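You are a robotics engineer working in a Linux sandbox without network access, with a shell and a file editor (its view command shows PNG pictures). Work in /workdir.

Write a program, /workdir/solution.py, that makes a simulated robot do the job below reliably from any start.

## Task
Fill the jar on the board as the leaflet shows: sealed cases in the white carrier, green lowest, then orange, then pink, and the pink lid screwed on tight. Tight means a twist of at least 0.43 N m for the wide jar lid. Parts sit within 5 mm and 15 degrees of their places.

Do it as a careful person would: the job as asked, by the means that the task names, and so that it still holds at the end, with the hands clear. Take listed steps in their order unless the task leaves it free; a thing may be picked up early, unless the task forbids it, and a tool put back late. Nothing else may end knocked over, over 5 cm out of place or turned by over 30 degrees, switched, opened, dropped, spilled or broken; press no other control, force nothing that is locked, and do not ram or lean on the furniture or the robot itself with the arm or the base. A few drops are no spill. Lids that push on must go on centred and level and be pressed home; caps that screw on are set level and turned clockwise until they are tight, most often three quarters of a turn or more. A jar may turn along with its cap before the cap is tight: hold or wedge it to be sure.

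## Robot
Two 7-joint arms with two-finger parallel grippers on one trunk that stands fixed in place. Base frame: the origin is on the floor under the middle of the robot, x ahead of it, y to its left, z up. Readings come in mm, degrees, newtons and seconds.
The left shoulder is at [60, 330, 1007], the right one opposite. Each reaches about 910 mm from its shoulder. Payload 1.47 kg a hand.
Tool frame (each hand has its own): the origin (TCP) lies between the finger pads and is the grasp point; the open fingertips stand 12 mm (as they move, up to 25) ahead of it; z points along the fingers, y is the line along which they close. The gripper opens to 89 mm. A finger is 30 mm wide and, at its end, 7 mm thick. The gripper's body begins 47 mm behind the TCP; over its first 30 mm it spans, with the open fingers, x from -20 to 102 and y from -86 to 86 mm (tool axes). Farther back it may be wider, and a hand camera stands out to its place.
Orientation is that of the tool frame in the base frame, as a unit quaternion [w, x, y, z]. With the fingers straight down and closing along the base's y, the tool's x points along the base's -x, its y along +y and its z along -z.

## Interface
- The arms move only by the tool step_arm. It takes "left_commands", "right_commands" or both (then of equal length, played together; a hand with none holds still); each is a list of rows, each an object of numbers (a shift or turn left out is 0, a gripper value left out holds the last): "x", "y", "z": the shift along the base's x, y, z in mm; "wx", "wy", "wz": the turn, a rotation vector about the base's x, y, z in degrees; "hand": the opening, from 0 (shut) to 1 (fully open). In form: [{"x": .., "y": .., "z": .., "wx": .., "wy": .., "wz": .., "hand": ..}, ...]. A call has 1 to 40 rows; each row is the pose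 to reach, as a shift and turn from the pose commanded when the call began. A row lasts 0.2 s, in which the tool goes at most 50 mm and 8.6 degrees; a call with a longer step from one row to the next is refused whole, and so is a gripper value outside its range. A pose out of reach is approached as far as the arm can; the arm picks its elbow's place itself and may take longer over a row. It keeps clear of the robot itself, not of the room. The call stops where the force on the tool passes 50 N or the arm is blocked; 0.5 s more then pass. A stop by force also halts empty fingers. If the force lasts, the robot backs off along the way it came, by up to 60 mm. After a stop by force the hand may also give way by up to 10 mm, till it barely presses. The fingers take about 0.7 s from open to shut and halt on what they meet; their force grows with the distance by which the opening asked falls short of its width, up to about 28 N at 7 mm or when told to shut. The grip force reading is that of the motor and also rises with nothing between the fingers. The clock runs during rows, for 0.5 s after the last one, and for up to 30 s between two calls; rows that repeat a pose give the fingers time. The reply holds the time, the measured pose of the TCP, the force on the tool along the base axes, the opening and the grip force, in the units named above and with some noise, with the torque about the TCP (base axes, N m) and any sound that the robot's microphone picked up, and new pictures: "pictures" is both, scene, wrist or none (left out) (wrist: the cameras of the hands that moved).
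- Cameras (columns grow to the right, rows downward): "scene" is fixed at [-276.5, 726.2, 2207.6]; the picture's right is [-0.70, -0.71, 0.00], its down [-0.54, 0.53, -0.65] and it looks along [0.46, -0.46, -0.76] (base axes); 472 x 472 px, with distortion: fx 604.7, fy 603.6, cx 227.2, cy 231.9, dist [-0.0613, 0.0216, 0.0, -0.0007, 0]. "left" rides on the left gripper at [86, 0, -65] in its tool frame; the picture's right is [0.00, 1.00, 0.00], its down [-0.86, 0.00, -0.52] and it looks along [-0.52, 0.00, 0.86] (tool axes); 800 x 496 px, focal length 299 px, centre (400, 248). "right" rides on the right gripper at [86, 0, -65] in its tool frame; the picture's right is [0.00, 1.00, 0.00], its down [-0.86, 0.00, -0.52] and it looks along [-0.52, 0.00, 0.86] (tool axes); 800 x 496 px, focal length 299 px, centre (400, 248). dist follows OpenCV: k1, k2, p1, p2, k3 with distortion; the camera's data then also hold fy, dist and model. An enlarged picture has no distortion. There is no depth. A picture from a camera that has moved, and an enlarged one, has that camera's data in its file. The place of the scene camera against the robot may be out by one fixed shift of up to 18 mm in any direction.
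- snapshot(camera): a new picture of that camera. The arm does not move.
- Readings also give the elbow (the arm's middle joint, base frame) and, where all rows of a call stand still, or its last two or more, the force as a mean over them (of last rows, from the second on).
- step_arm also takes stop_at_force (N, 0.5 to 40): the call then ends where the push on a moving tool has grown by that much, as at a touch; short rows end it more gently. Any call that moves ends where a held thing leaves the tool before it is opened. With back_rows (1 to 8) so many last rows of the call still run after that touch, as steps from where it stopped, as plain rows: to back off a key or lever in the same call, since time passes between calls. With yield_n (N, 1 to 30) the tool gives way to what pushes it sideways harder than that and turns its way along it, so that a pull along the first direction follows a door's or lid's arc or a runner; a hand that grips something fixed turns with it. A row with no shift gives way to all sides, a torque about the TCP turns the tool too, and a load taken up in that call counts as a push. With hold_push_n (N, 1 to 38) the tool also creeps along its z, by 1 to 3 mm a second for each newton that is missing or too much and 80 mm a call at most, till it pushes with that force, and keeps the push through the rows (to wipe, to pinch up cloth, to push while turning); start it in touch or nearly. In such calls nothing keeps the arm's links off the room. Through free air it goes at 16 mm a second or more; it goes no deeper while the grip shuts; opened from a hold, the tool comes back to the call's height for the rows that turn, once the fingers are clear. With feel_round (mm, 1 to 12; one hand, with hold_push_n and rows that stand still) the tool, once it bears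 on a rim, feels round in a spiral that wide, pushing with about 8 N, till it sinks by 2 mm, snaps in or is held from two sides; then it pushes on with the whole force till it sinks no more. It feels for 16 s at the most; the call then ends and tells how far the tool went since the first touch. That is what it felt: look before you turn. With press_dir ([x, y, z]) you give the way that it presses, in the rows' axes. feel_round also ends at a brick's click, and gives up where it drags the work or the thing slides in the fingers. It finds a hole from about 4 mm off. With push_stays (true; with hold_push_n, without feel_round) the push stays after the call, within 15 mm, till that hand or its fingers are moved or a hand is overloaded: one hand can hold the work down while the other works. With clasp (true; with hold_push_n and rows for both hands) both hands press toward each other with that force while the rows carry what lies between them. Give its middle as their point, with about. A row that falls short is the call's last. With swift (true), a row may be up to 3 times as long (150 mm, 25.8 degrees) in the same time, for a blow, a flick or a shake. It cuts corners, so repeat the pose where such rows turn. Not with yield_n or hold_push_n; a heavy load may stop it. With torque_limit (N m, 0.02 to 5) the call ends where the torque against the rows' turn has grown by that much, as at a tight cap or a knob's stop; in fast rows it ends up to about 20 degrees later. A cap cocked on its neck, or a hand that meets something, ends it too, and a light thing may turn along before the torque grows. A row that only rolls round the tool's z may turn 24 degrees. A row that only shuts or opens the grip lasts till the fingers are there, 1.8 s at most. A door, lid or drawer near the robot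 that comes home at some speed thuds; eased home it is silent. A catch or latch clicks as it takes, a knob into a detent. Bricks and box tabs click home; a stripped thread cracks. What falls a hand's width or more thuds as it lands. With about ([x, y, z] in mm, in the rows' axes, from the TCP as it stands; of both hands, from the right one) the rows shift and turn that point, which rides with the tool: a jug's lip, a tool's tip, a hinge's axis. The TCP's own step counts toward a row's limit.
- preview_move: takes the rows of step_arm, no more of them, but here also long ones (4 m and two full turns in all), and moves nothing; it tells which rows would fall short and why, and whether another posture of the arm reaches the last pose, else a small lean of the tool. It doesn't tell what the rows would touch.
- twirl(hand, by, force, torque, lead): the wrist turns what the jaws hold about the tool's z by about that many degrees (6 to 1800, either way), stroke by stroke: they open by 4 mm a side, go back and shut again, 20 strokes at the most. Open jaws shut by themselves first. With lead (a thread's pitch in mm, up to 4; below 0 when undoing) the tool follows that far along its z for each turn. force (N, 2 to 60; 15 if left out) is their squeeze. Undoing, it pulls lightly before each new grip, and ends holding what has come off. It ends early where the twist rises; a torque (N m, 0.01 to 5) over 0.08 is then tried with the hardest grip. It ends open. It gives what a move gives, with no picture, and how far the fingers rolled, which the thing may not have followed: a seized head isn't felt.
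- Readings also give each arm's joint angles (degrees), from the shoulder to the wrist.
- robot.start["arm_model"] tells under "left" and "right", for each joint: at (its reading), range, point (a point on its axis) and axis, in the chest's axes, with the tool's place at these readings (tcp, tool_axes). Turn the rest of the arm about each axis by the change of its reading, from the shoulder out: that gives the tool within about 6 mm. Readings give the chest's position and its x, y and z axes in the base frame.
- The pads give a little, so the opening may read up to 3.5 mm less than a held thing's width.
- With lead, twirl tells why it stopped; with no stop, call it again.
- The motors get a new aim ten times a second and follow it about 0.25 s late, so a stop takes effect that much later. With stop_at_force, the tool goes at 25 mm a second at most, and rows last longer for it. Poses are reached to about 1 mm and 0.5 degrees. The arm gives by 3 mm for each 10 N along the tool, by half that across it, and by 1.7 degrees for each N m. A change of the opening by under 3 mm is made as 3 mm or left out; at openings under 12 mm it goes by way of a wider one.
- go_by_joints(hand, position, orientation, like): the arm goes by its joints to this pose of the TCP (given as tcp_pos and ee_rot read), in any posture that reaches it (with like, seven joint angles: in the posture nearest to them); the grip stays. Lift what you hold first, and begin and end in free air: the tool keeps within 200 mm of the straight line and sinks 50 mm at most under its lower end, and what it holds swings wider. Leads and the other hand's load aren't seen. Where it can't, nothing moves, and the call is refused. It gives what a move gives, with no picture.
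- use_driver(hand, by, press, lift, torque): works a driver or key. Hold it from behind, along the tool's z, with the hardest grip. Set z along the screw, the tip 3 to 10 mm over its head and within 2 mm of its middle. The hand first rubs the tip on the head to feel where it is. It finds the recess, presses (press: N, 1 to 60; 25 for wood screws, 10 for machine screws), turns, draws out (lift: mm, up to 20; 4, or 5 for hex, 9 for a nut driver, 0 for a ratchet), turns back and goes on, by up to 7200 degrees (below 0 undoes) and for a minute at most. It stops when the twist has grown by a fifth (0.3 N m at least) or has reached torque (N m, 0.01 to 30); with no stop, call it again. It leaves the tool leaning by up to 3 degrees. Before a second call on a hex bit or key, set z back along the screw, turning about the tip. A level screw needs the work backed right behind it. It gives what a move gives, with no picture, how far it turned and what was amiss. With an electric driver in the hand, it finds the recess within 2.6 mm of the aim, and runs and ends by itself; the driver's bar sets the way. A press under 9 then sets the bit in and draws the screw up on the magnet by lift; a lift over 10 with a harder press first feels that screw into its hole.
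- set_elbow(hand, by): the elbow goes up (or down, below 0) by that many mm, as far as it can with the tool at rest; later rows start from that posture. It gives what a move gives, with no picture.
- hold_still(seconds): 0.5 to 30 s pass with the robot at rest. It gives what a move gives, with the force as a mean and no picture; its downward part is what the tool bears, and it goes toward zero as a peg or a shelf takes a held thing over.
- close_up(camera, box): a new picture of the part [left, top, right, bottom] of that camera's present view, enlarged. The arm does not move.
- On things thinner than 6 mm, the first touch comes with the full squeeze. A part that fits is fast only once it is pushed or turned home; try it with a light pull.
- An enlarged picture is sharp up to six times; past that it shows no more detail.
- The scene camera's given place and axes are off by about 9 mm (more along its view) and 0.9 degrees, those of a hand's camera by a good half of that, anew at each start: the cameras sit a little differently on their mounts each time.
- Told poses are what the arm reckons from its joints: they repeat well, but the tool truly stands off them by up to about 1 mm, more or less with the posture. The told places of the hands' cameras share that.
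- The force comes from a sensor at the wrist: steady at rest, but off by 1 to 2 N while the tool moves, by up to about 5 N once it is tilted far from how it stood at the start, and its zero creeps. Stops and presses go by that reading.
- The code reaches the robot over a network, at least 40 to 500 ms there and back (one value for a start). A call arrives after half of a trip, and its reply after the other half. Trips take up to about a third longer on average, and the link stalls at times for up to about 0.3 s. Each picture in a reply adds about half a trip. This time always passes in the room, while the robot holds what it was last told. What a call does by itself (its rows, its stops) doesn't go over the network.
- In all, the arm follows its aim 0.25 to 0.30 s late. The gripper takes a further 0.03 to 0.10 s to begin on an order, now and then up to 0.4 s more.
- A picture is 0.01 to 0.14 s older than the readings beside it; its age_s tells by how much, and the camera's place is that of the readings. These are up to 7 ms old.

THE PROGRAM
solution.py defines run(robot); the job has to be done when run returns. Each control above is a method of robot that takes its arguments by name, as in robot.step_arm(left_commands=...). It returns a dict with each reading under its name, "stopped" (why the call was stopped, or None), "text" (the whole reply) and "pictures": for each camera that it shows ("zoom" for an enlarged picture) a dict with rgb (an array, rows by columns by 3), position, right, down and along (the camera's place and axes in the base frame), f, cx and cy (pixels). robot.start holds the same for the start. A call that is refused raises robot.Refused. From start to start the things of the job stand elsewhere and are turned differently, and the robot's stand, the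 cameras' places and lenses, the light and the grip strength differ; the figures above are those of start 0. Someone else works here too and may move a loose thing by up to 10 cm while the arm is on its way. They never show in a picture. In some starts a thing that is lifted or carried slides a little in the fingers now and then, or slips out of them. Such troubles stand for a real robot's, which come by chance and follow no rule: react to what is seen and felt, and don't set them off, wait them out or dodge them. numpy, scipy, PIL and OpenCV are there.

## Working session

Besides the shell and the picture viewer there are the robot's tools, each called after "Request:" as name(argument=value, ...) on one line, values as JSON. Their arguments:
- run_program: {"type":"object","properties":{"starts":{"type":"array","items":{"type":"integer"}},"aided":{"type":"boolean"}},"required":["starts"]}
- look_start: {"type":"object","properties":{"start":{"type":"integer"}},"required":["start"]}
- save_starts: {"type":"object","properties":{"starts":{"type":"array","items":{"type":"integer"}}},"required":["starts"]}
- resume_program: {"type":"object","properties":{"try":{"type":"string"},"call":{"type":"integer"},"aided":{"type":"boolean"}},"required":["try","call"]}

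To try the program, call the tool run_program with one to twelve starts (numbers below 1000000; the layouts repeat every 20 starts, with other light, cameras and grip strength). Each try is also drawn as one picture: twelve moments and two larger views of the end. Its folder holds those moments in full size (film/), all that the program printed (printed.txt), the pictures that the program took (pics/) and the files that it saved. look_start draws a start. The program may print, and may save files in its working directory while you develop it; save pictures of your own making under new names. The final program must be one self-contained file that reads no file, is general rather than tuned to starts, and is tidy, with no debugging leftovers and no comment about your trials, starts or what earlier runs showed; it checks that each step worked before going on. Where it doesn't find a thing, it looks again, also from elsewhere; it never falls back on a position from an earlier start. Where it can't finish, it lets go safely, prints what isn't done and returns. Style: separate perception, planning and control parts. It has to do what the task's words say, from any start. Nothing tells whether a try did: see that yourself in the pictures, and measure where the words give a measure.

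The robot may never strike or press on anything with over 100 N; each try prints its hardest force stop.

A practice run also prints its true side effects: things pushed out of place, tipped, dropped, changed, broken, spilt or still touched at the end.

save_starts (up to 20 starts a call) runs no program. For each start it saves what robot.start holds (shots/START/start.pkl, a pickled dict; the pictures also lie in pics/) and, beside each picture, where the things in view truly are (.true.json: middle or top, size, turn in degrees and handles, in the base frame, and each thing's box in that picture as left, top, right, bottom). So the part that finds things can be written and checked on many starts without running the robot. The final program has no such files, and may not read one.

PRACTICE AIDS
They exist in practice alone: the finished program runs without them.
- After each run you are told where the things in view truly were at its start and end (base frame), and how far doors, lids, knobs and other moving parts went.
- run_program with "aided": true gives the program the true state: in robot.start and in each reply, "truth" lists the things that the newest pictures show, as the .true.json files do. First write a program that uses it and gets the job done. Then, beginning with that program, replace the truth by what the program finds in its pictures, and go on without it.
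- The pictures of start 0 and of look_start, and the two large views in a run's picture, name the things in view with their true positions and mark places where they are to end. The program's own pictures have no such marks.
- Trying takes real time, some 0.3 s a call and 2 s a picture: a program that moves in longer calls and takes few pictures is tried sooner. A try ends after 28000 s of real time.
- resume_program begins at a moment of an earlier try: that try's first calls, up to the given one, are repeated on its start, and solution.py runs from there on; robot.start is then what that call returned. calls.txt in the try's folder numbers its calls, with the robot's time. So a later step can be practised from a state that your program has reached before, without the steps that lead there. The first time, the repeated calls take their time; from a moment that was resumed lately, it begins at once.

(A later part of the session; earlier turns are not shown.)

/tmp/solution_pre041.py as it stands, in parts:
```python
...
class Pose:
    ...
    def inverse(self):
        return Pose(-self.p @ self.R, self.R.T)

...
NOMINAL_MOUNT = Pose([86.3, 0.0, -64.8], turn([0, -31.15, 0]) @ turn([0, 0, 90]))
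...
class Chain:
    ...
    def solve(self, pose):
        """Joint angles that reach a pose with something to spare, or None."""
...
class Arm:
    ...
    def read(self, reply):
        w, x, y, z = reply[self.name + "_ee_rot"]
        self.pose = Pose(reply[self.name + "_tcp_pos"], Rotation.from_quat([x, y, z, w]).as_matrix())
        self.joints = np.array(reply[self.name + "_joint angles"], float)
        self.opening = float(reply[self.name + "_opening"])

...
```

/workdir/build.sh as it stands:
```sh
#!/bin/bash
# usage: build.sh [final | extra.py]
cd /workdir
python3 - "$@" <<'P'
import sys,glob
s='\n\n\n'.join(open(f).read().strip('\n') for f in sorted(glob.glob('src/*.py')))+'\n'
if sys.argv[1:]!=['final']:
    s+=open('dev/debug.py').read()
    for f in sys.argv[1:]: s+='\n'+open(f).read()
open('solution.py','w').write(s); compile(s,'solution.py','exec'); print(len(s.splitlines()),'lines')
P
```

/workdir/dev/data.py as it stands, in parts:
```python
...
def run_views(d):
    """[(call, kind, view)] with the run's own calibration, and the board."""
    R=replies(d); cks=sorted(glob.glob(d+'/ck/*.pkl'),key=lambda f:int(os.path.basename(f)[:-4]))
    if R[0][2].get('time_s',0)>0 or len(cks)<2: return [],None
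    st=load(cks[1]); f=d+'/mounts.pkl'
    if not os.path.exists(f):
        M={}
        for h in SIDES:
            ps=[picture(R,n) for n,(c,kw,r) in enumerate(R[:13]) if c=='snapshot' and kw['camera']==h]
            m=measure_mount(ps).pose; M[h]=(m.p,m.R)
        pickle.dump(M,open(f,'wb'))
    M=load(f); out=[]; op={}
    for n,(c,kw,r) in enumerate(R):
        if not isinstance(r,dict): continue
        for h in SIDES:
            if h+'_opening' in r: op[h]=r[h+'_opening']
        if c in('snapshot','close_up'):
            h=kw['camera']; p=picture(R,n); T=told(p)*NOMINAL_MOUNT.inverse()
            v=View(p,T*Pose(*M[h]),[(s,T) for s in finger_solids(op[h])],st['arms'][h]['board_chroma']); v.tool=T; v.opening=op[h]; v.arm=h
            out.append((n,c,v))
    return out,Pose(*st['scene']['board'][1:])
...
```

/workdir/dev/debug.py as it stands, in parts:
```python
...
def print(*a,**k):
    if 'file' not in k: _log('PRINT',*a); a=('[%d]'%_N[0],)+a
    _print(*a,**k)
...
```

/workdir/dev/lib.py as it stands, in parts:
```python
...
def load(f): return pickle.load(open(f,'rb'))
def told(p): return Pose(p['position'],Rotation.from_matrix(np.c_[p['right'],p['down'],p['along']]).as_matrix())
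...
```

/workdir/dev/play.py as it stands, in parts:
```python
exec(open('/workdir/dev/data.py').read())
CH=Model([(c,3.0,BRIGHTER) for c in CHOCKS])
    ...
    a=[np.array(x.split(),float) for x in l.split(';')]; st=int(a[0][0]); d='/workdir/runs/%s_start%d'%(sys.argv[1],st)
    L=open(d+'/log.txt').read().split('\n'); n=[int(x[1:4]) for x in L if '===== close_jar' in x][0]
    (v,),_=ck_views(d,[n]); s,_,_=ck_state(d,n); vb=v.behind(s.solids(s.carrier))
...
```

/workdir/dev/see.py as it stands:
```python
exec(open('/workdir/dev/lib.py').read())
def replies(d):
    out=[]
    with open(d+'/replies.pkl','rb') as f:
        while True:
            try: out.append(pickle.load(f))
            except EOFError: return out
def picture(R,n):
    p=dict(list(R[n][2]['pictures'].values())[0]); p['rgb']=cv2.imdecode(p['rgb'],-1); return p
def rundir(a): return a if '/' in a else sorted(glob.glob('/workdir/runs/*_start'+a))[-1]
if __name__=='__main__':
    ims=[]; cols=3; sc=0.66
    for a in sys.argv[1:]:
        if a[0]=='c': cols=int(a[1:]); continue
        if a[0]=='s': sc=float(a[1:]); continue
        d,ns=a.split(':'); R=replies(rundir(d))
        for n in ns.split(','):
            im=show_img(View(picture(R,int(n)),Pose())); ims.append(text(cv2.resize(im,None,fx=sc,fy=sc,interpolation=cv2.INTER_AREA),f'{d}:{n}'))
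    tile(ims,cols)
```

```bash
cd /workdir; cat src/f_find.py src/g_scene.py
```

```text
# =====================================================================================
# Perception: finding the parts
# =====================================================================================


def disk(radius):
    return cv2.getStructuringElement(cv2.MORPH_ELLIPSE, (2 * round(radius) + 1,) * 2)


def shadow(view, solids, border):
    """A mask of the pixels that placed solids cover, with a border of so many pixels."""
    mask = np.zeros(view.rgb.shape[:2], np.uint8)
    for solid, where in solids:
        pixels = view.project(where.apply(solid.corners))
        cv2.fillConvexPoly(mask, cv2.convexHull(np.clip(pixels, -1e4, 1e4).astype(np.int32)), 1)
    return cv2.dilate(mask, disk(border))


def hidden(view, points):
    """Which points lie outside the picture or behind the hand."""
    pixels = view.project(points)
    return ~view.shows(pixels) | (sample(shadow(view, view.screens, 2), pixels) > 0)


def sweep(views, outline, z, xs, ys):
    """How well a flat outline at height z matches the pictures at each place of a grid."""
    step = xs[1] - xs[0]
    cells = np.round(outline.points[:, :2] / step).astype(int)
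    pad = np.abs(cells).max(0)
    gx, gy = (np.arange(-p, len(a) + p) * step + a[0] for a, p in zip((xs, ys), pad))
    plane = grid(gx, gy, [z]).reshape(len(gx), len(gy), 3)
    normals = outline.tangents[:, 1::-1] * [1, -1]
    normals = normals * np.sign((normals * outline.outward[:, :2]).sum(1))[:, None]
    score = np.zeros((len(xs), len(ys)), np.float32)
    for view in views:
        top = cv2.GaussianBlur(sample(view.log, view.project(plane)), (0, 0), 0.8)
        seen = ndimage.binary_erosion(~hidden(view, plane), iterations=2)
        slopes = np.concatenate(np.gradient(top, axis=(0, 1)), axis=2) * seen[..., None]
        for (i, j), normal, contrast in zip(cells + pad, normals, outline.contrast):
            direction = np.outer(normal, contrast).ravel().astype(np.float32)
            score += np.tanh(slopes[i:i + len(xs), j:j + len(ys)] @ direction / 0.025)
    return score / (len(cells) * len(views))


def peaks(score, xs, ys, count, apart):
    size = int(apart / (xs[1] - xs[0]))
    spots = np.argwhere(score == ndimage.maximum_filter(score, size))
    spots = sorted(spots, key=lambda ij: -score[tuple(ij)])[:count]
    return [(score[i, j], xs[i], ys[j]) for i, j in spots]


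def find_board(views, heights=np.arange(737.0, 790.0, 8.0)):
    """The board's frame, from its edges, the chocks and the jar's foot."""
    chocks = joined(polygon(chock.corners[[1, 3, 7, 5]], 3, BRIGHTER) for chock in CHOCKS)
    pattern = BOARD_EDGES + chocks + polygon(JAR_FOOT.corners[8:], 3, away_from("white"))
    xs, ys = np.arange(300.0, 850.0, 4.0), np.arange(-300.0, 300.0, 4.0)
    _, x, y, z = max(peaks(sweep(views, pattern, z, xs, ys), xs, ys, 1, 40)[0] + (z,) for z in heights)
    return fit_outline(views, lambda view, pose: BOARD_EDGES + JAR_MODEL.outline(view, pose),
                       Pose([x, y, z]), [10, 10, 10, 0, 0, 3], [8, 6, 4, 3, 2], tolerance=1.2)


def fit_jar(views, pose, freedom=(3, 3, 2, 0, 0, 1)):
    return fit_outline(views, jar_outline, pose, freedom, [3, 2, 1.2, 0.8], faint=0.03, tolerance=0.5)


def chroma(view):
    return view.log @ TO_CHROMA.T.astype(np.float32) - view.board_chroma.astype(np.float32)


def board_chroma(view, board):
    """The colour of the bare board as this camera sees it."""
    points = board.apply(grid(np.arange(*BOARD_X, 6.0), np.arange(*BOARD_Y, 6.0), [0]))
    return np.median(sample(view.log, view.project(points[~hidden(view, points)])), axis=0) @ TO_CHROMA.T


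def colour_mask(view, colour):
    u, v = np.moveaxis(cv2.GaussianBlur(chroma(view), (0, 0), 0.7), 2, 0)
    tint = u + 0.4 * v  # the same in warm and in cool light
    return {"green": tint < -0.5,
            "orange": (u > 0.27) & (v < 0.1 - 0.6 * u) & (u > -0.4 * v),
            "pink": (tint > 0.5) & (v > 0.15),
            "lid": (tint > 0.13) & (tint < 0.45) & (v > 0.1 + 0.3 * u)}[colour]


@dataclass
class Patch:
    """A convex piece of a picture, with its place and its size (mm²) if it lay at some height."""
    hull: np.ndarray
    middle: np.ndarray
    area: float

    @staticmethod
    def about(view, pixels, z):
        hull = cv2.convexHull(np.float32(pixels))[:, 0]
        middle = view.on_level((hull.min(0) + hull.max(0)) / 2, z)
        slant = view.camera.local(middle)[2] / np.linalg.norm(middle - view.camera.p)
        return Patch(hull, middle, cv2.contourArea(hull) * slant / view.scale(middle) ** 2)


def patches(view, colour, z, areas):
    """The patches of a colour whose size lies within `areas`. Pieces that a seal parts are joined."""
    size = max(1, int(1.5 * view.scale(view.on_level(view.size / 2, z)))) | 1
    mask = cv2.morphologyEx(colour_mask(view, colour).astype(np.uint8), cv2.MORPH_OPEN, np.ones((size, size)))
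    mask = cv2.morphologyEx(mask, cv2.MORPH_CLOSE, np.ones((size + 2, size + 2)))
    contours = cv2.findContours(mask, cv2.RETR_EXTERNAL, cv2.CHAIN_APPROX_SIMPLE)[0]
    found = []
    for piece in (Patch.about(view, contour[:, 0], z) for contour in contours):
        if piece.area > 60:
            for other in found:
                both = Patch.about(view, np.r_[piece.hull, other.hull], z)
                if both.area < min(1500, 2 * (piece.area + other.area)):
                    piece, found = both, [patch for patch in found if patch is not other]
            found.append(piece)
    return [patch for patch in found if areas[0] < patch.area < areas[1]]


def leanings(tilts):
    """Turns that lean the z axis by each of the tilts, toward all sides."""
    return np.array([turn(tilt * heading(side)) for tilt in tilts
                     for side in np.linspace(0, 360, max(1, round(26 * np.sin(np.radians(tilt)))), endpoint=False)])


CASE_TURNS = np.array([lean @ turn([0, 0, yaw]) for lean in leanings([0, 13, 26, 40, 90, 154, 167, 180])
                       for yaw in range(0, 360, 10)])
LID_TURNS = leanings([0, 6, 12, 18])


def match_hull(view, hull, middle, solid, turns):
    """For each turn of a solid, where it best fills a patch's hull, and by how much (mm) it misses."""
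    ray = unit(middle - view.camera.p)
    across = unit(np.cross(view.camera.R[:, 1], ray))
    axes = np.c_[across, np.cross(ray, across), ray]
    ways = heading(np.arange(0, 360, 15.0))[:, :2]
    seen = view.rays(hull) @ axes
    reach = (seen[:, :2] / seen[:, 2:] @ ways.T).max(0) + 0.5 / view.f
    distance = np.linalg.norm(middle - view.camera.p)
    corners = (solid.corners @ turns.transpose(0, 2, 1) @ axes).astype(np.float32)
    model = (corners[..., :2] / (distance + corners[..., 2:]) @ ways.T.astype(np.float32)).max(1)
    design = np.concatenate([np.broadcast_to(ways, model.shape + (2,)), model[..., None]], axis=2)
    normal = design.transpose(0, 2, 1)
    answer = np.linalg.solve(normal @ design, (normal @ reach)[..., None])
    miss = np.sqrt((((design @ answer)[..., 0] - reach) ** 2).mean(1)) * distance
    answer = answer[..., 0]
    places = view.camera.p + np.c_[answer[:, :2], np.ones(len(turns))] @ axes.T * distance / answer[:, 2:]
    return places, miss


def seal_match(view, colour, places, turns):
    """For each pose of a case: paleness where its seals would be, less that beside them."""
    paleness = np.clip(1 - chroma(view) @ np.float32(CHROMA[colour]) / np.sum(np.square(CHROMA[colour])), 0, 1)
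    score = np.zeros(len(turns))
    for corners, facing in ((SEAL_TOP, UP), (SEAL_SIDE, heading(0))):
        middle = corners.mean(0)
        on = middle + 0.6 * (np.r_[corners, [middle]] - middle)
        beside = np.concatenate([middle + 0.3 * (corners - middle) + [0, side, 0] for side in (-8, 8)])
        values = sample(paleness, view.project(places[:, None] + np.r_[on, beside] @ turns.transpose(0, 2, 1)))
        shown = (unit(view.camera.p - places) * (turns @ facing)).sum(1)
        score += (values[:, :len(on)].mean(1) - values[:, len(on):].mean(1) - 0.25) * np.clip(2 * shown - 0.2, 0, 1)
    return score


def find_cases(view, colour, z, wanted, ledge):
    """The cases of a colour in one picture.

    `wanted` picks the patches by their place, and `ledge` tells where a case has something to lean on.
    """
    turns = CASE_TURNS
    tilts = np.degrees(np.arccos(np.clip(turns[:, 2, 2], -1, 1)))
    found = []
    for patch in patches(view, colour, z, (400, 2300)):
        if not wanted(patch.middle) or not view.shows(patch.hull).all():
            continue
        places, miss = match_hull(view, patch.hull, patch.middle, CASE_BODY, turns)
        cost = miss - 1.5 * seal_match(view, colour, places, turns)
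        fits = []
        for low, high in ((-1, 1), (1, 45), (1, 45), (89, 91), (135, 179), (179, 181)):
            costs = np.where((tilts > low) & (tilts < high), cost, np.inf)
            best = np.argmin(costs)
            sway = 12 if high - low > 2 else 3
            fits.append(MODELS[colour].fit([view], Pose(places[best], turns[best]), (4, 4, 6, sway, sway, 10)))
            cost[(turns * turns[best]).sum((1, 2)) > 1 + 2 * np.cos(np.radians(12))] = np.inf

        def merit(fit):
            askew = abs(wrap(fit.pose.tilt, 90)) > 8
            return (fit.support + 0.35 * sealed(view, colour, fit.pose) - 0.05 * (fit.pose.tilt > 45)
                    - askew * (0.02 if ledge(fit.pose.p) else 0.15))

        found.append(max(fits, key=merit))
    return found


def sealed(view, colour, pose):
    return seal_match(view, colour, pose.p[None], pose.R[None])[0]


def edge_score(view, outline, pose, reach=1.0):
    """Share of an outline that has an edge of the picture close by."""
    pixels, normals = project_outline(view, pose, outline)
    scale = view.scale(pose.p)
    strength = find_edges(view, pixels, normals, outline.contrast, max(reach * scale, 1.0), max(scale, 1.0))[1]
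    return float(np.mean(view.shows(pixels) * strength / (strength + 0.04))) if len(outline) else 0.0


def find_carrier(views, model, z, xs, ys, wanted, last_yaw):
    """The upright carrier, by its disc and then its pins and post. Of its three like turns, the nearest is taken."""
    disc = circle(50.5, 0, 48, OFF_WHITE)
    disc_model = Model(model.bodies[:1])
    fits = [Fit(Pose(), 0.0)]
    spots = [(x, y) for _, x, y in peaks(sweep(views, disc, z + 3, xs, ys), xs, ys, 8, 40) if wanted([x, y, z])]
    for x, y in spots[:3]:
        place = fit_outline(views, disc_model.outline, Pose([x, y, z]), [4, 4, 4, 0, 0, 0], [4, 3, 2],
                            faint=0.04, tolerance=1.0).pose.p
        pose = max((Pose.level(place, last_yaw + yaw) for yaw in range(-60, 60, 3)),
                   key=lambda at: sum(edge_score(view, model.outline(view, at), at) for view in views))
        fits.append(model.fit(views, pose, (4, 4, 3, 0, 0, 5)))
    return max(fits, key=lambda fit: fit.support)


def find_lid(view, z, wanted):
    """The lid, lying on or near the height z."""
    fits = [Fit(Pose(), 0.0)]
    for patch in patches(view, "lid", z + LID_SKIRT, (5000, 18000)):
        if wanted(patch.middle):
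            rim = patch.middle - LID_SKIRT * UP
            places, miss = match_hull(view, patch.hull, rim, LID_CAP, LID_TURNS)
            best = np.argmin(miss)
            for pose in (Pose(places[best], LID_TURNS[best]), Pose(rim)):
                fits.append(LID_MODEL.fit([view], pose, (10, 10, 8, 6, 6, 0), (8, 5, 3, 2, 1.2, 0.8)))
    return max(fits, key=lambda fit: fit.support)


def find_held(view, model, pose):
    """A thing that had this pose between the fingers and may have slid or swung; all in the tool's frame."""
    steps = [(0, 0, 0, 0, 0, 0), (0, 0, 7, 0, 0, 0), (0, 0, -5, 0, 0, 0), (0, 0, 3, 0, 12, 0), (0, 0, 3, 0, -12, 0)]
    steps += [(x, 0, z, 0, 0, 0) for x in (-7, 7) for z in (-4, 4)]
    freedom = (3, 0.03 * pose.p[2], 3, 3, 6, 3)
    fits = [model.fit([view], pose.stepped(np.array(step)), freedom, FAIR_REACHES) for step in steps]
    return max(fits, key=lambda fit: fit.support + 0.1 * (fit is fits[0]))


def find_carrier_in_jar(view, model, last_yaw):
    """The carrier on the jar's floor; the view is one in the board's frame."""
    starts = [Pose.level(JAR_FLOOR * UP, last_yaw + yaw) for yaw in range(-60, 60, 10)]
    starts += [Pose.level(JAR_FLOOR * UP + 4 * heading(side), last_yaw) for side in range(0, 360, 45)]
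    return max((model.fit([view], start, (4, 4, 0.7, 0, 0, 5), WIDE_REACHES) for start in starts),
               key=lambda fit: fit.support)


def find_lid_on_jar(view):
    """The lid on the jar's neck; the view is one in the board's frame."""
    return max((LID_MODEL.fit([view], Pose(LID_LOOSE * UP), (spread, spread, 5, spread + 1, spread + 1, 0), reaches)
                for spread, reaches in ((3, (5, 3, 2, 1.2, 0.8)), (10, (16, 10, 6, 4, 2, 1.2, 0.8)))),
               key=lambda fit: fit.support)


def cover(view, colour, pose):
    """The share of a case's top, if it had this pose, that has the colour in the picture; nan if it is hidden."""
    top = pose.apply(grid(span(12, 2), span(12, 2), [CASE_HEIGHT / 2]))
    pixels = view.project(top[view.sees(top)])
    return sample(colour_mask(view, colour).astype(np.float32), pixels).mean() if len(pixels) > 15 else np.nan


def find_seated(view, colour, seat):
    """The case on or near a seat of the carrier."""
    starts = [Pose.level([0, 0, 0], yaw) for yaw in span(30, 10)] + [Pose([-1.5, y, 0]) for y in (-5, 5)]
    return max((MODELS[colour].fit([view], seat * start, (3, 3, 1, 3, 3, 6), FAIR_REACHES)
                for start in starts), key=lambda fit: fit.support)


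# The space round the carrier as cells, and a case as points that fill it, in every turn that looks different.
CELL = 2.0
CELL_AXES = span(90, CELL), span(90, CELL), np.arange(-25.0, 125.0, CELL)
CASE_FILL = grid(span(16, 8), span(16, 8), span(8, 8))
CASE_FILL = CASE_FILL[CASE_BODY.holds(CASE_FILL, 0)]
STRAY_TURNS = np.array([lean @ turn([0, 0, yaw]) for lean in leanings(range(0, 91, 15)) for yaw in range(0, 90, 15)])


def carve(views, colour, known, radius):
    """The cells that the pictures allow for a case of this colour, and those of them that no known case explains.

    The views are in the carrier's frame, and have the carrier and all known cases as screens.
    """
    cells = grid(*CELL_AXES)
    shown, odd = [], np.zeros(len(cells), bool)
    for view in views:
        mask, pixels, scale = colour_mask(view, colour).astype(np.uint8), view.project(cells), view.scale(30 * UP)
        shown.append(sample(cv2.morphologyEx(mask, cv2.MORPH_CLOSE, disk(6 * scale)), pixels) > 0)
        odd |= sample(mask & ~shadow(view, [(CASE_BLOCK, pose) for pose in known], 2.5 * scale), pixels) > 0
    free = (np.sum(shown, 0) >= 2) & (cells[:, 2] > 0) & (np.linalg.norm(cells[:, :2], axis=1) < radius)
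    for solid, where in views[0].screens:
        free[free] = ~solid.holds(where.local(cells[free]), -1.0)
    for view, coloured in zip(views, shown):
        free[free & ~coloured] = ~view.sees(cells[free & ~coloured])
    shape = [len(axis) for axis in CELL_AXES]
    return free.reshape(shape), (free & odd).reshape(shape)


def stray_guesses(free, odd):
    """Poses in which a case fills the cells best, for each steepness, each also let down to the carrier's floor."""
    depth = ndimage.distance_transform_edt(free) - ndimage.distance_transform_edt(~free)
    worth = np.clip(depth, -3, 0.5) + odd
    centres = np.flatnonzero((depth > 1.5) & ndimage.binary_dilation(odd, iterations=3))
    centres = centres[np.argsort(-ndimage.uniform_filter(worth, 9).take(centres))[:900]]
    offsets = np.round(CASE_FILL @ STRAY_TURNS.transpose(0, 2, 1) / CELL).astype(int) @ np.array(free.strides)
    scores = np.array([worth.take(centres[:, None] + offset, mode="clip").mean(1) for offset in offsets])
    places = grid(*CELL_AXES)[centres[scores.argmax(1)]]
    poses = [Pose(places[k], STRAY_TURNS[k]) for k in np.argsort(-scores.max(1))]
    for low, high in itertools.pairwise((-1, 10, 35, 50, 80, 91)):
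        for pose in [pose for pose in poses if low < pose.tilt < high][:4]:
            yield pose
            gap = pose.apply(CASE_BODY.corners)[:, 2].min() - CARRIER_FLOOR
            if 2 < abs(gap) < 12:
                yield pose.shifted(-gap * UP)


def find_stray(views, colour, free, odd):
    """A case that lies anyhow on the carrier, short of which of its faces is which; see carve()."""
    model = Model(MODELS[colour].bodies, faint=MODELS[colour].faint)
    starts, best = list(stray_guesses(free, odd)), []
    for _ in range(4):
        fits = [model.fit(views, start, (3, 3, 3, 9, 9, 9), FAIR_REACHES) for start in starts]
        best = sorted(best + fits, key=lambda fit: -fit.support)[:2]
        if best[1].support > 0.5:
            break
        starts = [fit.pose * Pose(R=turn(axis)) for fit in best for axis in 14 * np.r_[np.eye(3), -np.eye(3)]]
    return best[0]
# =====================================================================================
# Perception: what lies where
# =====================================================================================

# The support from which a fit is believed: of a part, of one that the jar partly hides, and of the clear jar itself.
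SURE, LIKELY, FAINT = 0.4, 0.33, 0.25
# How far off its place, in mm and degrees, a part may be: by the task, as measured, and where it is easily bettered.
ALLOWED, SEATED, NEAT = (5.0, 15.0), (4.0, 12.5), (3.4, 11.0)


@dataclass(eq=False)
class Thing:
    kind: str  # "carrier", "lid" or the colour of a case
    pose: Pose
    part: Part = None

    def __post_init__(self):
        self.part = self.part or PARTS[self.kind]

    @property
    def name(self):
        return self.kind + " case" * (self.kind in LAYERS)

    @property
    def middle(self):
        return self.pose.apply(self.part.middle * UP)


class Scene:
    """The board, the things that lie about and those that are in and on the jar."""

    def __init__(self):
        self.board = None
        self.loose = []
        self.carrier = None  # while it is in the jar
        self.lid = None      # while it is on the jar
        self.carrier_yaw = CARRIER_SEATS[0].yaw  # as it was last left, which tells its bays apart
        self.packed = {}     # (layer, bay) -> pose of the case, in the carrier's frame
        self.stray = None    # place, in that frame, of a case that lies on the carrier but not in a bay
        self.margin = 35.0   # how far off the board things are looked for

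    def missing(self, kind):
        """How many things of a kind have yet to go into the jar or onto it."""
        if kind in LAYERS:
            return len(BAYS) - sum(LAYERS[layer] == kind for layer, _ in self.packed)
        return int(getattr(self, kind) is None)

    def open_layer(self):
        """The number of full layers."""
        return next((layer for layer, colour in enumerate(LAYERS) if self.missing(colour)), len(LAYERS))

    def full(self):
        return self.open_layer() == len(LAYERS)

    def unaccounted(self):
        """Whether a case of the open layer is known to be neither in a bay nor on the board."""
        return any(self.missing(colour) > len(self.lying(colour)) for colour in LAYERS[self.open_layer():][:1])

    def lying(self, kind):
        return [thing for thing in self.loose if thing.kind == kind]

    def forget(self, thing):
        self.loose = [other for other in self.loose if other is not thing]

    def model(self, kind):
        if kind == "carrier":
            return replace(CARRIER_MODEL, load=list(self.packed.values()))
        return MODELS[kind]

    def solids(self, thing):
        """The placed solids of a thing; for the carrier, with those of its cases."""
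        load = self.packed.values() if thing.kind == "carrier" else []
        return ([(solid, thing.pose) for solid in thing.part.solids]
                + [(CASE_BLOCK, thing.pose * case) for case in load])

    def seat(self, layer, bay):
        return self.carrier.pose * case_seat(layer, bay)

    def carrier_seat(self, pose):
        """That place of the carrier in the jar which is nearest to a pose."""
        return min((self.board * seat for seat in CARRIER_SEATS), key=lambda seat: abs(wrap(seat.yaw - pose.yaw)))

    def crooked(self, limits):
        """The places, as (layer, bay), whose cases are not this near to their seats."""
        return [place for place, pose in self.packed.items() if not pose.near(case_seat(*place), *limits)]

    def to_set_right(self):
        """The places of the crooked cases that lie open and are about to be covered."""
        return [(layer, bay) for layer, bay in self.crooked(SEATED if self.carrier else NEAT)
                if (layer + 1, bay) not in self.packed and (layer < self.open_layer() or not self.carrier)]

    def worst_miss(self, pose):
        """How far sideways of its place in the jar any case lies, if the carrier has this pose."""
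        seat = self.carrier_seat(pose)
        return max(np.linalg.norm(((pose * case).p - (seat * case_seat(*place)).p)[:2])
                   for place, case in self.packed.items())

    def best_stand(self, pose):
        """That pose of the filled carrier, near this one, which brings its cases nearest to their places."""
        seat = self.carrier_seat(pose)
        return min(map(seat.shifted, grid(span(1.6, 0.2), span(1.6, 0.2), [0])), key=self.worst_miss)

    def off_centre(self):
        pose, best = self.carrier.pose, self.best_stand(self.carrier.pose)
        return not pose.near(best, 1.6, 2.5) or self.worst_miss(pose) > max(2.8, self.worst_miss(best) + 0.6)

    def off_board(self, points):
        """How far points lie outside the board's edges, seen from above."""
        local = self.board.local(points)[..., :2]
        return np.maximum([BOARD_X[0], BOARD_Y[0]] - local, local - [BOARD_X[1], BOARD_Y[1]]).max(-1)

    def rested(self, thing, eye):
        """The pose slid along the line of sight till the thing lies on the board or the table."""
        pose = thing.pose.levelled() if thing.pose.tilt < (5 if thing.kind == "lid" else 12) else thing.pose
        ray = (pose.p - eye) / (pose.p - eye)[2]
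        for _ in range(2):
            points = pose.apply(thing.part.solids[0].corners)
            on_board = self.off_board(points) < (-6 if pose.tilt > 1 else -0.3 * thing.part.radius)
            pose = pose.shifted(ray * (self.board.p[2] - BOARD_THICKNESS * ~on_board - points[:, 2]).max())
        return pose

    def spot(self, view, kind, within):
        """Fits of the loose things of a kind that a picture shows no farther off than `within`."""
        z, eye = self.board.p[2], view.camera.p
        spaces = [(solid, self.board) for solid in [JAR_BODY] + FITTINGS]
        if kind in LAYERS:
            spaces += [(LID_KNOB, lid.pose) for lid in self.lying("lid")]
        if kind in LAYERS and (self.packed or self.stray is not None):
            spaces += [(CARRIER_SPACE, carrier.pose) for carrier in self.lying("carrier")]

        def wanted(point):
            point = np.asarray(point)
            ring = point + 0.5 * PARTS[kind].radius * heading(np.arange(0, 360, 45.0))
            return (self.off_board(point) < self.margin and np.linalg.norm((point - eye)[:2]) < within
                    and not any(solid.hides(at.local([point]), at.local(eye), 0)[0] for solid, at in spaces)
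                    and not hidden(view, ring).any())

        if kind == "carrier":
            xs, ys = (np.arange(low - self.margin, high + self.margin, 3.0) + origin
                      for (low, high), origin in zip((BOARD_X, BOARD_Y), self.board.p))
            return [find_carrier([view], self.model(kind), z, xs, ys, wanted, self.carrier_yaw)]
        if kind == "lid":
            return [find_lid(view, z, wanted)]
        return find_cases(view, kind, z + CASE_HEIGHT / 2, wanted, lambda point: -4 < self.off_board(point) < 25)

    def update(self, view, within=np.inf, kinds=PARTS, expected=None):
        """Take in a picture: what it shows replaces what was known of the same things, and of an expected one."""
        self.forget(expected)
        for kind in filter(self.missing, kinds):
            fits = self.spot(view, kind, within)
            if expected and expected.kind == kind:
                fits.append(self.model(kind).fit([view], expected.pose, (5, 5, 4, 6, 6, 6), WIDE_REACHES))
            seen = [Thing(kind, self.rested(Thing(kind, fit.pose), view.camera.p))
                    for fit in sorted(fits, key=lambda fit: -fit.support) if fit.support > SURE]
            distinct = []
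            for thing in seen + self.lying(kind):
                if all(np.linalg.norm(thing.pose.p - other.pose.p) > thing.part.radius for other in distinct):
                    distinct.append(thing)
            self.loose = [thing for thing in self.loose if thing.kind != kind] + distinct[:self.missing(kind)]

    def read_bays(self, view, carrier, filled=None):
        """Take in how high each bay of the carrier is filled, and how its topmost case lies.

        A case that was neither there before nor just put in the place `filled` has to show its seal.
        """
        carrier_view = view.within(carrier.pose).behind((solid, Pose()) for solid in CARRIER.solids)
        for bay in BAYS:
            view = carrier_view.behind((CASE_BLOCK, pose) for place, pose in self.packed.items() if place[1] != bay)
            for layer, colour in reversed(list(enumerate(LAYERS))):
                seat, expected = case_seat(layer, bay), (layer, bay) in (filled, *self.packed)
                bare = cover(view, colour, seat) < 0.2  # or paled by glare
                if (expected or not bare) and (layer == 0 or (layer - 1, bay) in self.packed):
                    fit = find_seated(view, colour, seat)
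                    if (fit.support > SURE and fit.pose.near(seat, 9, 35)
                            and (expected or sealed(view, colour, fit.pose) > 0.1)):
                        self.packed[layer, bay] = fit.pose
                        break
                if not bare:
                    break
                self.packed.pop((layer, bay), None)

    def read_stray(self, views, carrier):
        """Take in whether a case lies amiss on the carrier or against it; returns that case, or None."""
        for view in views:  # one that fell into its place may show its seal from one side only
            known = dict(self.packed)
            self.read_bays(view, carrier)
            self.packed.update(known)
        self.loose = [thing for thing in self.loose
                      if thing.kind not in LAYERS or np.linalg.norm((thing.pose.p - carrier.pose.p)[:2]) > 72]
        cases = [(CASE_BLOCK, thing.pose) for thing in self.loose if thing.kind in LAYERS]
        views = [view.behind(self.solids(carrier) + cases).within(carrier.pose) for view in views]
        for layer, colour in enumerate(LAYERS):
            known = [pose for place, pose in self.packed.items() if place[0] == layer]
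            known += [carrier.pose.inverse() * case.pose for case in self.lying(colour)]
            if len(known) >= len(BAYS):
                continue
            free, odd = carve(views, colour, known, JAR_RADIUS + (0 if self.carrier else 18))
            share = odd.sum() * CELL ** 3 / CASE_BODY.hull.volume
            if share > 0.22:
                fit = find_stray(views, colour, free, odd)
                if self.carrier or share > 0.6 or fit.support > FAINT:
                    self.stray = fit.pose.p
                    return Thing(colour, carrier.pose * fit.pose)
        self.stray = None
        return None

    def read_jar(self, view):
        """Take in what is on the jar, or else what is in it."""
        carrier = find_carrier_in_jar(view.within(self.board), self.model("carrier"), self.carrier_yaw - self.board.yaw)
        if self.full():
            lid = find_lid_on_jar(view.within(self.board))
            self.lid = Thing("lid", self.board * lid.pose) if lid.support > max(LIKELY, carrier.support) else None
        if self.lid is None:
            self.carrier = Thing("carrier", self.board * carrier.pose) if carrier.support > LIKELY else None
            if self.carrier:
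                self.read_bays(view, self.carrier)
```

```bash
cd /workdir; ./build.sh >/dev/null; cat > /tmp/bias2.py <<'E'
exec(open('/workdir/dev/data.py').read())
import re, collections
np.set_printoptions(precision=2)
rows=[]
for d in sorted(glob.glob('/workdir/runs/040_start*')):
    R=replies(d); L=open(d+'/log.txt').read().split('\n')
    for l in L:
        m=re.match(r"\[ *(\d+).*(fit \['(\w+)'\]|fit_jar) sup ([\d.]+) \[(.*?)\] yaw (\S+)",l)
        if m and float(m[4])>0.4:
            n=int(m[1]); c,kw,r=R[n]
            if c!='close_up' or n<14: continue
            kind=m[3] or 'jar'
            T=told(list(r['pictures'].values())[0])*NOMINAL_MOUNT.inverse(); p=np.array(m[5].split(),float)
            tr=r.get('truth') or []; tr=tr.get('things',[]) if isinstance(tr,dict) else tr
            rows.append((d[-3:],n,kw['camera'],kind,p,T.p,T.R,tr))
print(rows[3][-1])
pickle.dump(rows,open('/tmp/bias2.pkl','wb'))
E
python3 /tmp/bias2.py; ./build.sh final
```

```text
[{'name': 'case carrier', 'centre': [488.0, 60.0, 809.0], 'size': [101.0, 101.0, 89.0], 'yaw': 180.0, 'tilt': 0, 'foot_top_z': [765.0, 854.0]}, {'name': 'sealed case', 'centre': [501.0, 232.0, 770.0], 'size': [35.0, 35.0, 18.0], 'yaw': 53.0, 'tilt': 0, 'foot_top_z': [761.0, 779.0]}, {'name': 'sealed case', 'centre': [425.0, 241.0, 770.0], 'size': [35.0, 35.0, 18.0], 'yaw': -141.0, 'tilt': 0, 'foot_top_z': [761.0, 779.0]}, {'name': 'sealed case', 'centre': [276.0, -55.0, 765.0], 'size': [35.0, 35.0, 18.0], 'yaw': -79.0, 'tilt': 20, 'foot_top_z': [749.0, 780.0]}, {'name': 'sealed case', 'centre': [413.0, 172.0, 770.0], 'size': [35.0, 35.0, 18.0], 'yaw': 108.0, 'tilt': 0, 'foot_top_z': [761.0, 779.0]}, {'name': 'sealed case', 'centre': [384.0, -14.0, 770.0], 'size': [35.0, 35.0, 18.0], 'yaw': -46.0, 'tilt':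 0, 'foot_top_z': [761.0, 779.0]}, {'name': 'sealed case', 'centre': [421.0, -88.0, 770.0], 'size': [35.0, 35.0, 18.0], 'yaw': -177.0, 'tilt': 0, 'foot_top_z': [761.0, 779.0]}, {'name': 'sealed case', 'centre': [478.0, 353.0, 765.0], 'size': [35.0, 35.0, 18.0], 'yaw': 109.0, 'tilt': 22, 'foot_top_z': [749.0, 782.0]}, {'name': 'sealed case', 'centre': [487.0, -94.0, 770.0], 'size': [35.0, 35.0, 18.0], 'yaw': 163.0, 'tilt': 0, 'foot_top_z': [761.0, 779.0]}, {'name': 'sealed case', 'centre': [284.0, 195.0, 767.0], 'size': [35.0, 35.0, 18.0], 'yaw': 125.0, 'tilt': 26, 'foot_top_z': [748.0, 786.0]}, {'name': 'wide jar lid', 'centre': [455.0, -231.0, 780.0], 'size': [120.0, 120.0, 42.0], 'yaw': 97.0, 'tilt': 9, 'foot_top_z': [749.0, 812.0]}, {'name': 'wide jar', 'centre': [487.0, 60.0, 810.0], 'size': [126.0, 126.0, 98.0], 'yaw': -90.0, 'tilt': 0, 'foot_top_z': [761.0, 859.0]}, {'name': 'jar board', 'centre': [427.0, 60.0, 759.0], 'size': [560.0, 270.0, 18.0], 'yaw': -90.0, 'tilt': 0, 'foot_top_z': [750.0, 768.0]}, {'name': 'case lid', 'centre': [603.0, 392.0, 769.0], 'handles': [[585.0, 394.0, 766.0]], 'moves': 'turns', 'axis': [0.1, 0.99, 0.0], 'pivot': [621.0, 390.0, 764.0], 'now': -0.0, 'shut_open': [0.0, 170.0]}, {'name': 'spare case', 'centre': [603.0, 392.0, 759.0], 'size': [35.0, 35.0, 10.0], 'yaw': -96.0, 'tilt': 0, 'foot_top_z': [754.0, 764.0]}, {'name': 'case lid', 'centre': [655.0, 385.0, 769.0], 'handles': [[637.0, 384.0, 766.0]], 'moves': 'turns', 'axis': [-0.05, 1.0, 0.0], 'pivot': [673.0, 386.0, 764.0], 'now': -0.0, 'shut_open': [0.0, 170.0]}]
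2337 lines
```

```bash
cd /workdir; cat > /tmp/bias3.py <<'E'
import pickle, numpy as np, collections
np.set_printoptions(precision=2,suppress=True)
rows=pickle.load(open('/tmp/bias2.pkl','rb'))
G=collections.defaultdict(list)
for st,n,arm,kind,p,tp,R,tr in rows:
    name={'jar':'wide jar','carrier':'case carrier','lid':'wide jar lid'}.get(kind,'sealed case')
    c=[t for t in tr if t['name']==name and np.hypot(*(np.array(t['centre'])-p)[:2])<5 and t['tilt']<2]
    if not c: continue
    t=min(c,key=lambda t:np.linalg.norm(np.array(t['centre'])-p))
    q=np.array(t['centre'],float)
    if kind in('jar','carrier','lid'): q[2]=t['foot_top_z'][0]
    e=p-q
    rng=np.linalg.norm(tp-q)
    G[kind if name!='sealed case' else 'case', int(rng//45)*45].append((st,arm,e,R))
for k in sorted(G):
    v=G[k]
    A=np.concatenate([np.c_[R[:2,:2],np.eye(2)] for _,_,e,R in v]); y=np.concatenate([e[:2] for _,_,e,R in v])
    x=np.linalg.solve(A.T@A+0.5*np.eye(4),A.T@y)
    print(k,len(v),'tool',x[:2],'base',x[2:],'z %.2f+-%.2f'%(np.mean([e[2] for _,_,e,_ in v]),np.std([e[2] for _,_,e,_ in v])),'rms %.2f -> %.2f'%(np.sqrt((y**2).mean()*2),np.sqrt(((y-A@x)**2).mean()*2)))
E
python3 /tmp/bias3.py
```

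```text
('carrier', 90) 18 tool [-0.38  0.01] base [ 0.33 -0.07] z 0.01+-0.61 rms 0.95 -> 0.67
('carrier', 135) 182 tool [-0.73 -0.06] base [0.21 0.22] z 0.04+-0.59 rms 1.24 -> 0.96
('carrier', 180) 44 tool [-0.71 -0.16] base [0.25 0.25] z 0.02+-0.58 rms 1.26 -> 0.89
('case', 45) 81 tool [-0.43 -0.03] base [ 0.12 -0.12] z -0.29+-0.72 rms 0.88 -> 0.73
('case', 135) 82 tool [ 0.07 -0.03] base [ 0.14 -0.11] z 0.48+-0.79 rms 0.92 -> 0.90
('jar', 135) 15 tool [-0.57 -0.09] base [ 0.06 -0.35] z -0.45+-0.55 rms 1.20 -> 1.00
('jar', 180) 68 tool [-0.47  0.11] base [ 0.05 -0.3 ] z -0.51+-0.48 rms 1.04 -> 0.93
('lid', 45) 17 tool [0.35 0.06] base [-0.06 -0.46] z -0.78+-0.32 rms 0.98 -> 0.73
```

```bash
cd /workdir; cat exp/lid2.py; cat /tmp/rec.py; ls /tmp/*.py; cat src/b_parts.py; ls runs | tail -30
```

```text
_CAP[0]=900
def _truth(job,label):
    T={}
    for cam in ('scene',job.arm.name):
        t=job.arm.robot.snapshot(camera=cam)['truth']; t=t.get('things',t) if isinstance(t,dict) else t
        for x in t: T[(x['name'],tuple(x['centre']))]=x
    T=list(T.values()); J=np.array([round((job.scene.board.p[0]-437)/50)*50+437,round((job.scene.board.p[1]-10)/50)*50+10])
    rec=dict(label=label,J=J,cases={})
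    for x in T:
        q=np.array(x['centre'][:2])-J
        if x['name'] in ('case carrier','wide jar','wide jar lid') and np.linalg.norm(q)<20: rec[x['name']]=(q,x['centre'][2],x['yaw'])
        if x['name']=='sealed case' and np.linalg.norm(q)<50:
            b=round((bearing(np.r_[q,0])-180)/120)%3
            rec['cases'][(round((x['centre'][2]-778)/18),b)]=(q-27.5*heading(180+120*b)[:2],wrap(x['yaw']+90-120*b))
    sc=job.scene
    rec['belief']=dict(jar=sc.board.p[:2]-J,jar_yaw=sc.board.yaw,carrier=sc.carrier.pose.p[:2]-J,yaw=sc.carrier.pose.yaw,arm=job.arm.name,
        cases={(l,round((bearing((sc.carrier.pose*p).p-sc.board.p)-180)/120)%3):(sc.carrier.pose*p).p[:2]-J-27.5*heading(180+120*(round((bearing((sc.carrier.pose*p).p-sc.board.p)-180)/120)%3))[:2] for (l,b),p in sc.packed.items()})
    _RECS.append(rec); _pk.dump(_RECS,open('recs.pkl','wb'))
_RECS=[]
def _cycle(job,method):
    sc=job.scene
    _truth(job,method+' before')
    grip=job.place_lid(); arm=job.arm; _truth(job,method+' placed')
    if method=='A':
        arm.screw(200,1.3*LID_TIGHT,LID_PITCH)
    else:
        N=arm.name+'_commands'
        back=min(220.0,arm.joints[6]+165); fwd=min(220.0,back+165-arm.joints[6]); _log('ROLL',arm.joints[6],back,fwd)
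        back=max(0,fwd-(165-arm.joints[6]))
        def roll(a,step,lead,**kw):
            n=int(abs(a)/step)+1; ax=arm.aim.R[:,2]
            rows=[dict(zip(Arm.ROW_KEYS,np.r_[ax*lead*a*k/n/360,ax*a*k/n].tolist())) for k in range(1,n+1)]
            arm.command('step_arm',None,**{N:rows},**kw)
        if back>5:
            roll(-back/2,20,0); roll(-back/2,20,0)
        arm.set_opening(LID.width-11)
        roll(fwd/2,6,LID_PITCH,torque_limit=0.2); roll(fwd/2,6,LID_PITCH,torque_limit=0.2)
    _truth(job,method+' down')
    tw=arm.screw(540,1.3*LID_TIGHT,LID_PITCH); arm.set_opening(LID.opening); _truth(job,method+' tight %.2f'%tw)
    return grip
def _undo(job,grip):
    arm=job.arm; job.gauge_lid()
    arm.screw(-400,1.0,LID_PITCH)
    if arm.opening>LID.width+3: arm.screw(-400,1.0,LID_PITCH)
    arm.seize(job.scene.lid,grip); job.scene.lid=None
    job.recover(); job.centre_carrier()
def close_jar(self):
    order='AB' if round(self.scene.board.p[1]/50+self.scene.board.p[0]/50)%2 else 'BA'
    try:
        grip=_cycle(self,order[0]); _undo(self,grip); _cycle(self,order[1])
    finally:
        self.tight=True; self.scene.lid=self.scene.lid or 1 and Thing('lid',self.scene.board); 
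    self.rise()
Job.close_jar=close_jar
exec(open('/workdir/dev/lib.py').read())
np.set_printoptions(precision=1)
for f in sorted(glob.glob('/workdir/runs/040_start*/recs.pkl')):
    R=load(f)
    for i in range(0,len(R),4):
        r0=R[i]; 
        if 'placed' not in (R[i+1]['label'] if i+1<len(R) else ''): pass
    cyc=[]
    for r in R:
        if 'before' in r['label']: cyc.append([r])
        else: cyc[-1].append(r)
    for c in cyc:
        if len(c)<4: continue
        b=c[0]; B=b['belief']; both=[k for k in b['cases'] if k in B['cases']]
        bias=np.mean([B['cases'][k]-b['cases'][k][0] for k in both],0)
        s='%s %s n%d jarB %s jarT %s caseBias %s |'%(f[-12:-9],b['label'][0],len(both),B['jar'],b.get('wide jar',[None])[0],bias)
        for r in c[1:]:
            both=[k for k in b['cases'] if k in r['cases']]
            d=np.mean([r['cases'][k][0]-b['cases'][k][0] for k in both],0); dy=np.mean([r['cases'][k][1]-b['cases'][k][1] for k in both])
            j=r.get('wide jar',r.get('wide jar lid'))
            s+=' %s %+.0f° j%s%s|'%(d,dy,j[0].astype(int),' %d'%(r['wide jar'][2]+90) if 'wide jar' in r else '')
        j=c[-1].get('wide jar',c[-1].get('wide jar lid'))[0]
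        print(s,'w %.1f>%.1f'%(max(np.linalg.norm(v[0]-b.get('wide jar',[0])[0]) for v in b['cases'].values()),max(np.linalg.norm(v[0]-j) for v in c[-1]['cases'].values())),c[-1]['label'][-4:])
/tmp/an.py
/tmp/an2.py
/tmp/bays.py
/tmp/bias.py
/tmp/bias2.py
/tmp/bias3.py
/tmp/e.py
/tmp/e1.py
/tmp/e2.py
/tmp/ev.py
/tmp/fh.py
/tmp/fh2.py
/tmp/g.py
/tmp/held.py
/tmp/jb.py
/tmp/m.py
/tmp/mv.py
/tmp/nf.py
/tmp/p308.py
/tmp/p404.py
/tmp/pr.py
/tmp/rec.py
/tmp/seat.py
/tmp/solution_036.py
/tmp/solution_pre041.py
/tmp/stand.py
/tmp/t.py
/tmp/t1.py
/tmp/t2.py
/tmp/t3.py
/tmp/t4.py
/tmp/t5.py
/tmp/v.py
# ---- The parts and the gripper -------------------------------------------------------

# Board frame: origin on its top under the jar's axis, x across the board away from the robot.
BOARD_X, BOARD_Y, BOARD_THICKNESS = (-195.0, 75.0), (-280.0, 280.0), 11.0
JAR_HEIGHT, JAR_FLOOR, JAR_MOUTH, JAR_RADIUS = 98.0, 4.0, 54.0, 63.0
JAR_BODY = spindle([(JAR_RADIUS, 0), (JAR_RADIUS, 80), (58, JAR_HEIGHT)], 24)
JAR_FOOT = spindle([(60.6, 0), (60.6, JAR_FLOOR)], 8, phase=22.5)
CHOCKS = [Solid(Pose.level([0, 0, 0], angle).apply(grid((57, 67), (-17.5, 17.5), (0, 7))))
          for angle in (45, 135, 225, 315)]
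BOARD_SLAB = box(BOARD_X, BOARD_Y, (-BOARD_THICKNESS, 0))
TABLE = box((-600, 600), (-900, 900), (-100, -BOARD_THICKNESS))
# The fittings of the workplace: leaflet stand, stock jar, tray and wall.
FITTINGS = [Solid(np.r_[grid((85, 300), (-550, -122), [-11]), grid((182, 300), (-550, -122), [257])]),
            spindle([(46, -11), (46, 122)], 16, (168, -58, 0)),
            box((88, 215), (268, 445), (-11, 12)),
            box((-600, 600), (-900, -540), (-11, 900))]

# Carrier frame: origin under the middle of its disc, x through the middle of a bay.
CARRIER_HEIGHT, CARRIER_FLOOR = 89.0, 3.0
BAYS, BAY_ANGLES, BAY_RADIUS = range(3), (0.0, 120.0, 240.0), 27.5
CARRIER_DISC = spindle([(50.5, 0), (50.5, CARRIER_FLOOR)], 60)
CARRIER_POST = spindle([(15.1, CARRIER_FLOOR), (15.1, 57)], 3, phase=60)
CARRIER_KNOB = spindle([(6.4, 57), (8, 87), (6.9, CARRIER_HEIGHT)], 24)
CARRIER_SPACE = spindle([(52, 0), (52, 60)], 16)
CARRIER_PINS = [spindle([(1.85, CARRIER_FLOOR), (1.85, 59), (0.9, 60)], 8,
                        turn([0, 0, angle]) @ [44.3, side * 18.25, 0])
                for angle in BAY_ANGLES for side in (1, -1)]

# Lid frame: origin in the middle of its lower rim.
LID_SKIRT, LID_HEIGHT = 18.0, 42.0
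LID_TIGHT, LID_PITCH = 0.43, 3.5  # N m, and mm a turn
LID_LOOSE, LID_HOME = 88.8, 85.2  # height of its rim over the board when set on the jar, and when tight
LID_CAP = spindle([(59.1, 0), (59.35, LID_SKIRT - 1.1), (58.2, LID_SKIRT)], 60)
LID_KNOB = spindle([(13.5, LID_SKIRT), (14, LID_HEIGHT - 3), (11.5, LID_HEIGHT)], 24)

# Case frame: origin in its middle, x toward the sealed side, z through the sealed top.
CASE_WIDTH, CASE_HEIGHT = 34.7, 18.2
CASE_WEIGHT, CARRIER_WEIGHT, JAR_WEIGHT = 0.08, 0.35, 1.0  # N
LAYERS = ("green", "orange", "pink")


def rounded_box(half_width, half_height, corner, edge, corner_step=18, edge_step=30):
    corners = []
    for quarter, swing, rise, side in itertools.product(range(4), range(0, 91, corner_step), range(0, 91, edge_step),
                                                        (1, -1)):
        middle = (half_width - corner) * np.sqrt(2) * heading(45 + 90 * quarter)
        radius = corner - edge + edge * np.cos(np.radians(rise))
        height = half_height - edge + edge * np.sin(np.radians(rise))
        corners.append(middle + radius * heading(90 * quarter + swing) + side * height * UP)
    return Solid(corners)


CASE_BODY = rounded_box(CASE_WIDTH / 2, CASE_HEIGHT / 2, 7.3, 3.0)
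CASE_BLOCK = rounded_box(CASE_WIDTH / 2, CASE_HEIGHT / 2, 7.3, 3.0, 45, 90)  # coarser, for a case that is in the way


@dataclass(eq=False)
class Part:
    """What the hand has to know of a kind of part."""
    solids: list
    middle: float   # height of its middle in its own frame
    radius: float   # of a ball about that middle that holds all of it
    width: float    # between the fingers that hold it
    opening: float  # of the fingers on their way to it

    def __post_init__(self):
        self.wires = np.concatenate([solid.wires() for solid in self.solids])
        self.footprint = np.linalg.norm(self.wires[:, :2], axis=1).max()


CASE = Part([CASE_BODY], 0.0, 26.0, CASE_WIDTH, 45.0)
CARRIER = Part([CARRIER_DISC, CARRIER_POST, CARRIER_KNOB] + CARRIER_PINS, 35.0, 62.0, 15.7, 34.0)
LID = Part([LID_CAP, LID_KNOB], 14.0, 62.0, 27.5, 46.0)
PARTS = {"carrier": CARRIER, "lid": LID, **dict.fromkeys(LAYERS, CASE)}

# The leaflet shows the carrier with one bay toward the robot.
CARRIER_SEATS = [Pose.level([0, 0, JAR_FLOOR], 180.0 + angle) for angle in BAY_ANGLES]


def case_seat(layer, bay):
    """The place of a case in the carrier's frame, with its seal outward."""
    angle = BAY_ANGLES[bay]
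    return Pose.level(BAY_RADIUS * heading(angle) + (CARRIER_FLOOR + (layer + 0.5) * CASE_HEIGHT) * UP, angle)


# Tool frame: origin between the pads, x toward the camera, z along the fingers.
FULL_OPENING = 88.8
DOWN = turn([0, 180, 0])
HAND_BODY = [box((-22, 22), (-52, 52), (-80, -47)), box((-60, 45), (-52, 52), (-250, -80)),
             box((72, 106), (-22, 22), (-100, -58)), box((20, 100), (-12, 12), (-125, -75))]


def fingertip(opening):
    """How far the fingertips stand ahead of the TCP."""
    return 25.0 - (opening / 2 - 10.0) ** 2 / 89.0


def finger_solids(opening):
    """Pad, back plate and links of both fingers."""
    inner, tip = opening / 2, fingertip(opening)
    pad = grid((-15.2, 15.2), (inner, inner + 7), (tip - 40, tip))
    plate = grid((-8, 8), (inner, inner + 14), (tip - 42, tip - 11))
    links = np.r_[grid((-8, 8), (inner, inner + 15.5), [tip - 41]), grid((-8, 8), (10, 59 + opening / 3), (-47, -77))]
    return [Solid(corners * [1, side, 1]) for side in (1, -1) for corners in (pad, plate, links)]
035_start691
035_start692
035_start693
035_start694
035_start695
036_start696
036_start697
036_start698
036_start699
036_start700
036_start701
036_start702
036_start703
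036_start704
036_start705
036_start706
036_start707
037_start703
038_start703
039_start703
040_start703
040_start708
040_start709
040_start710
040_start711
040_start712
040_start713
040_start714
040_start715
040_start716
```

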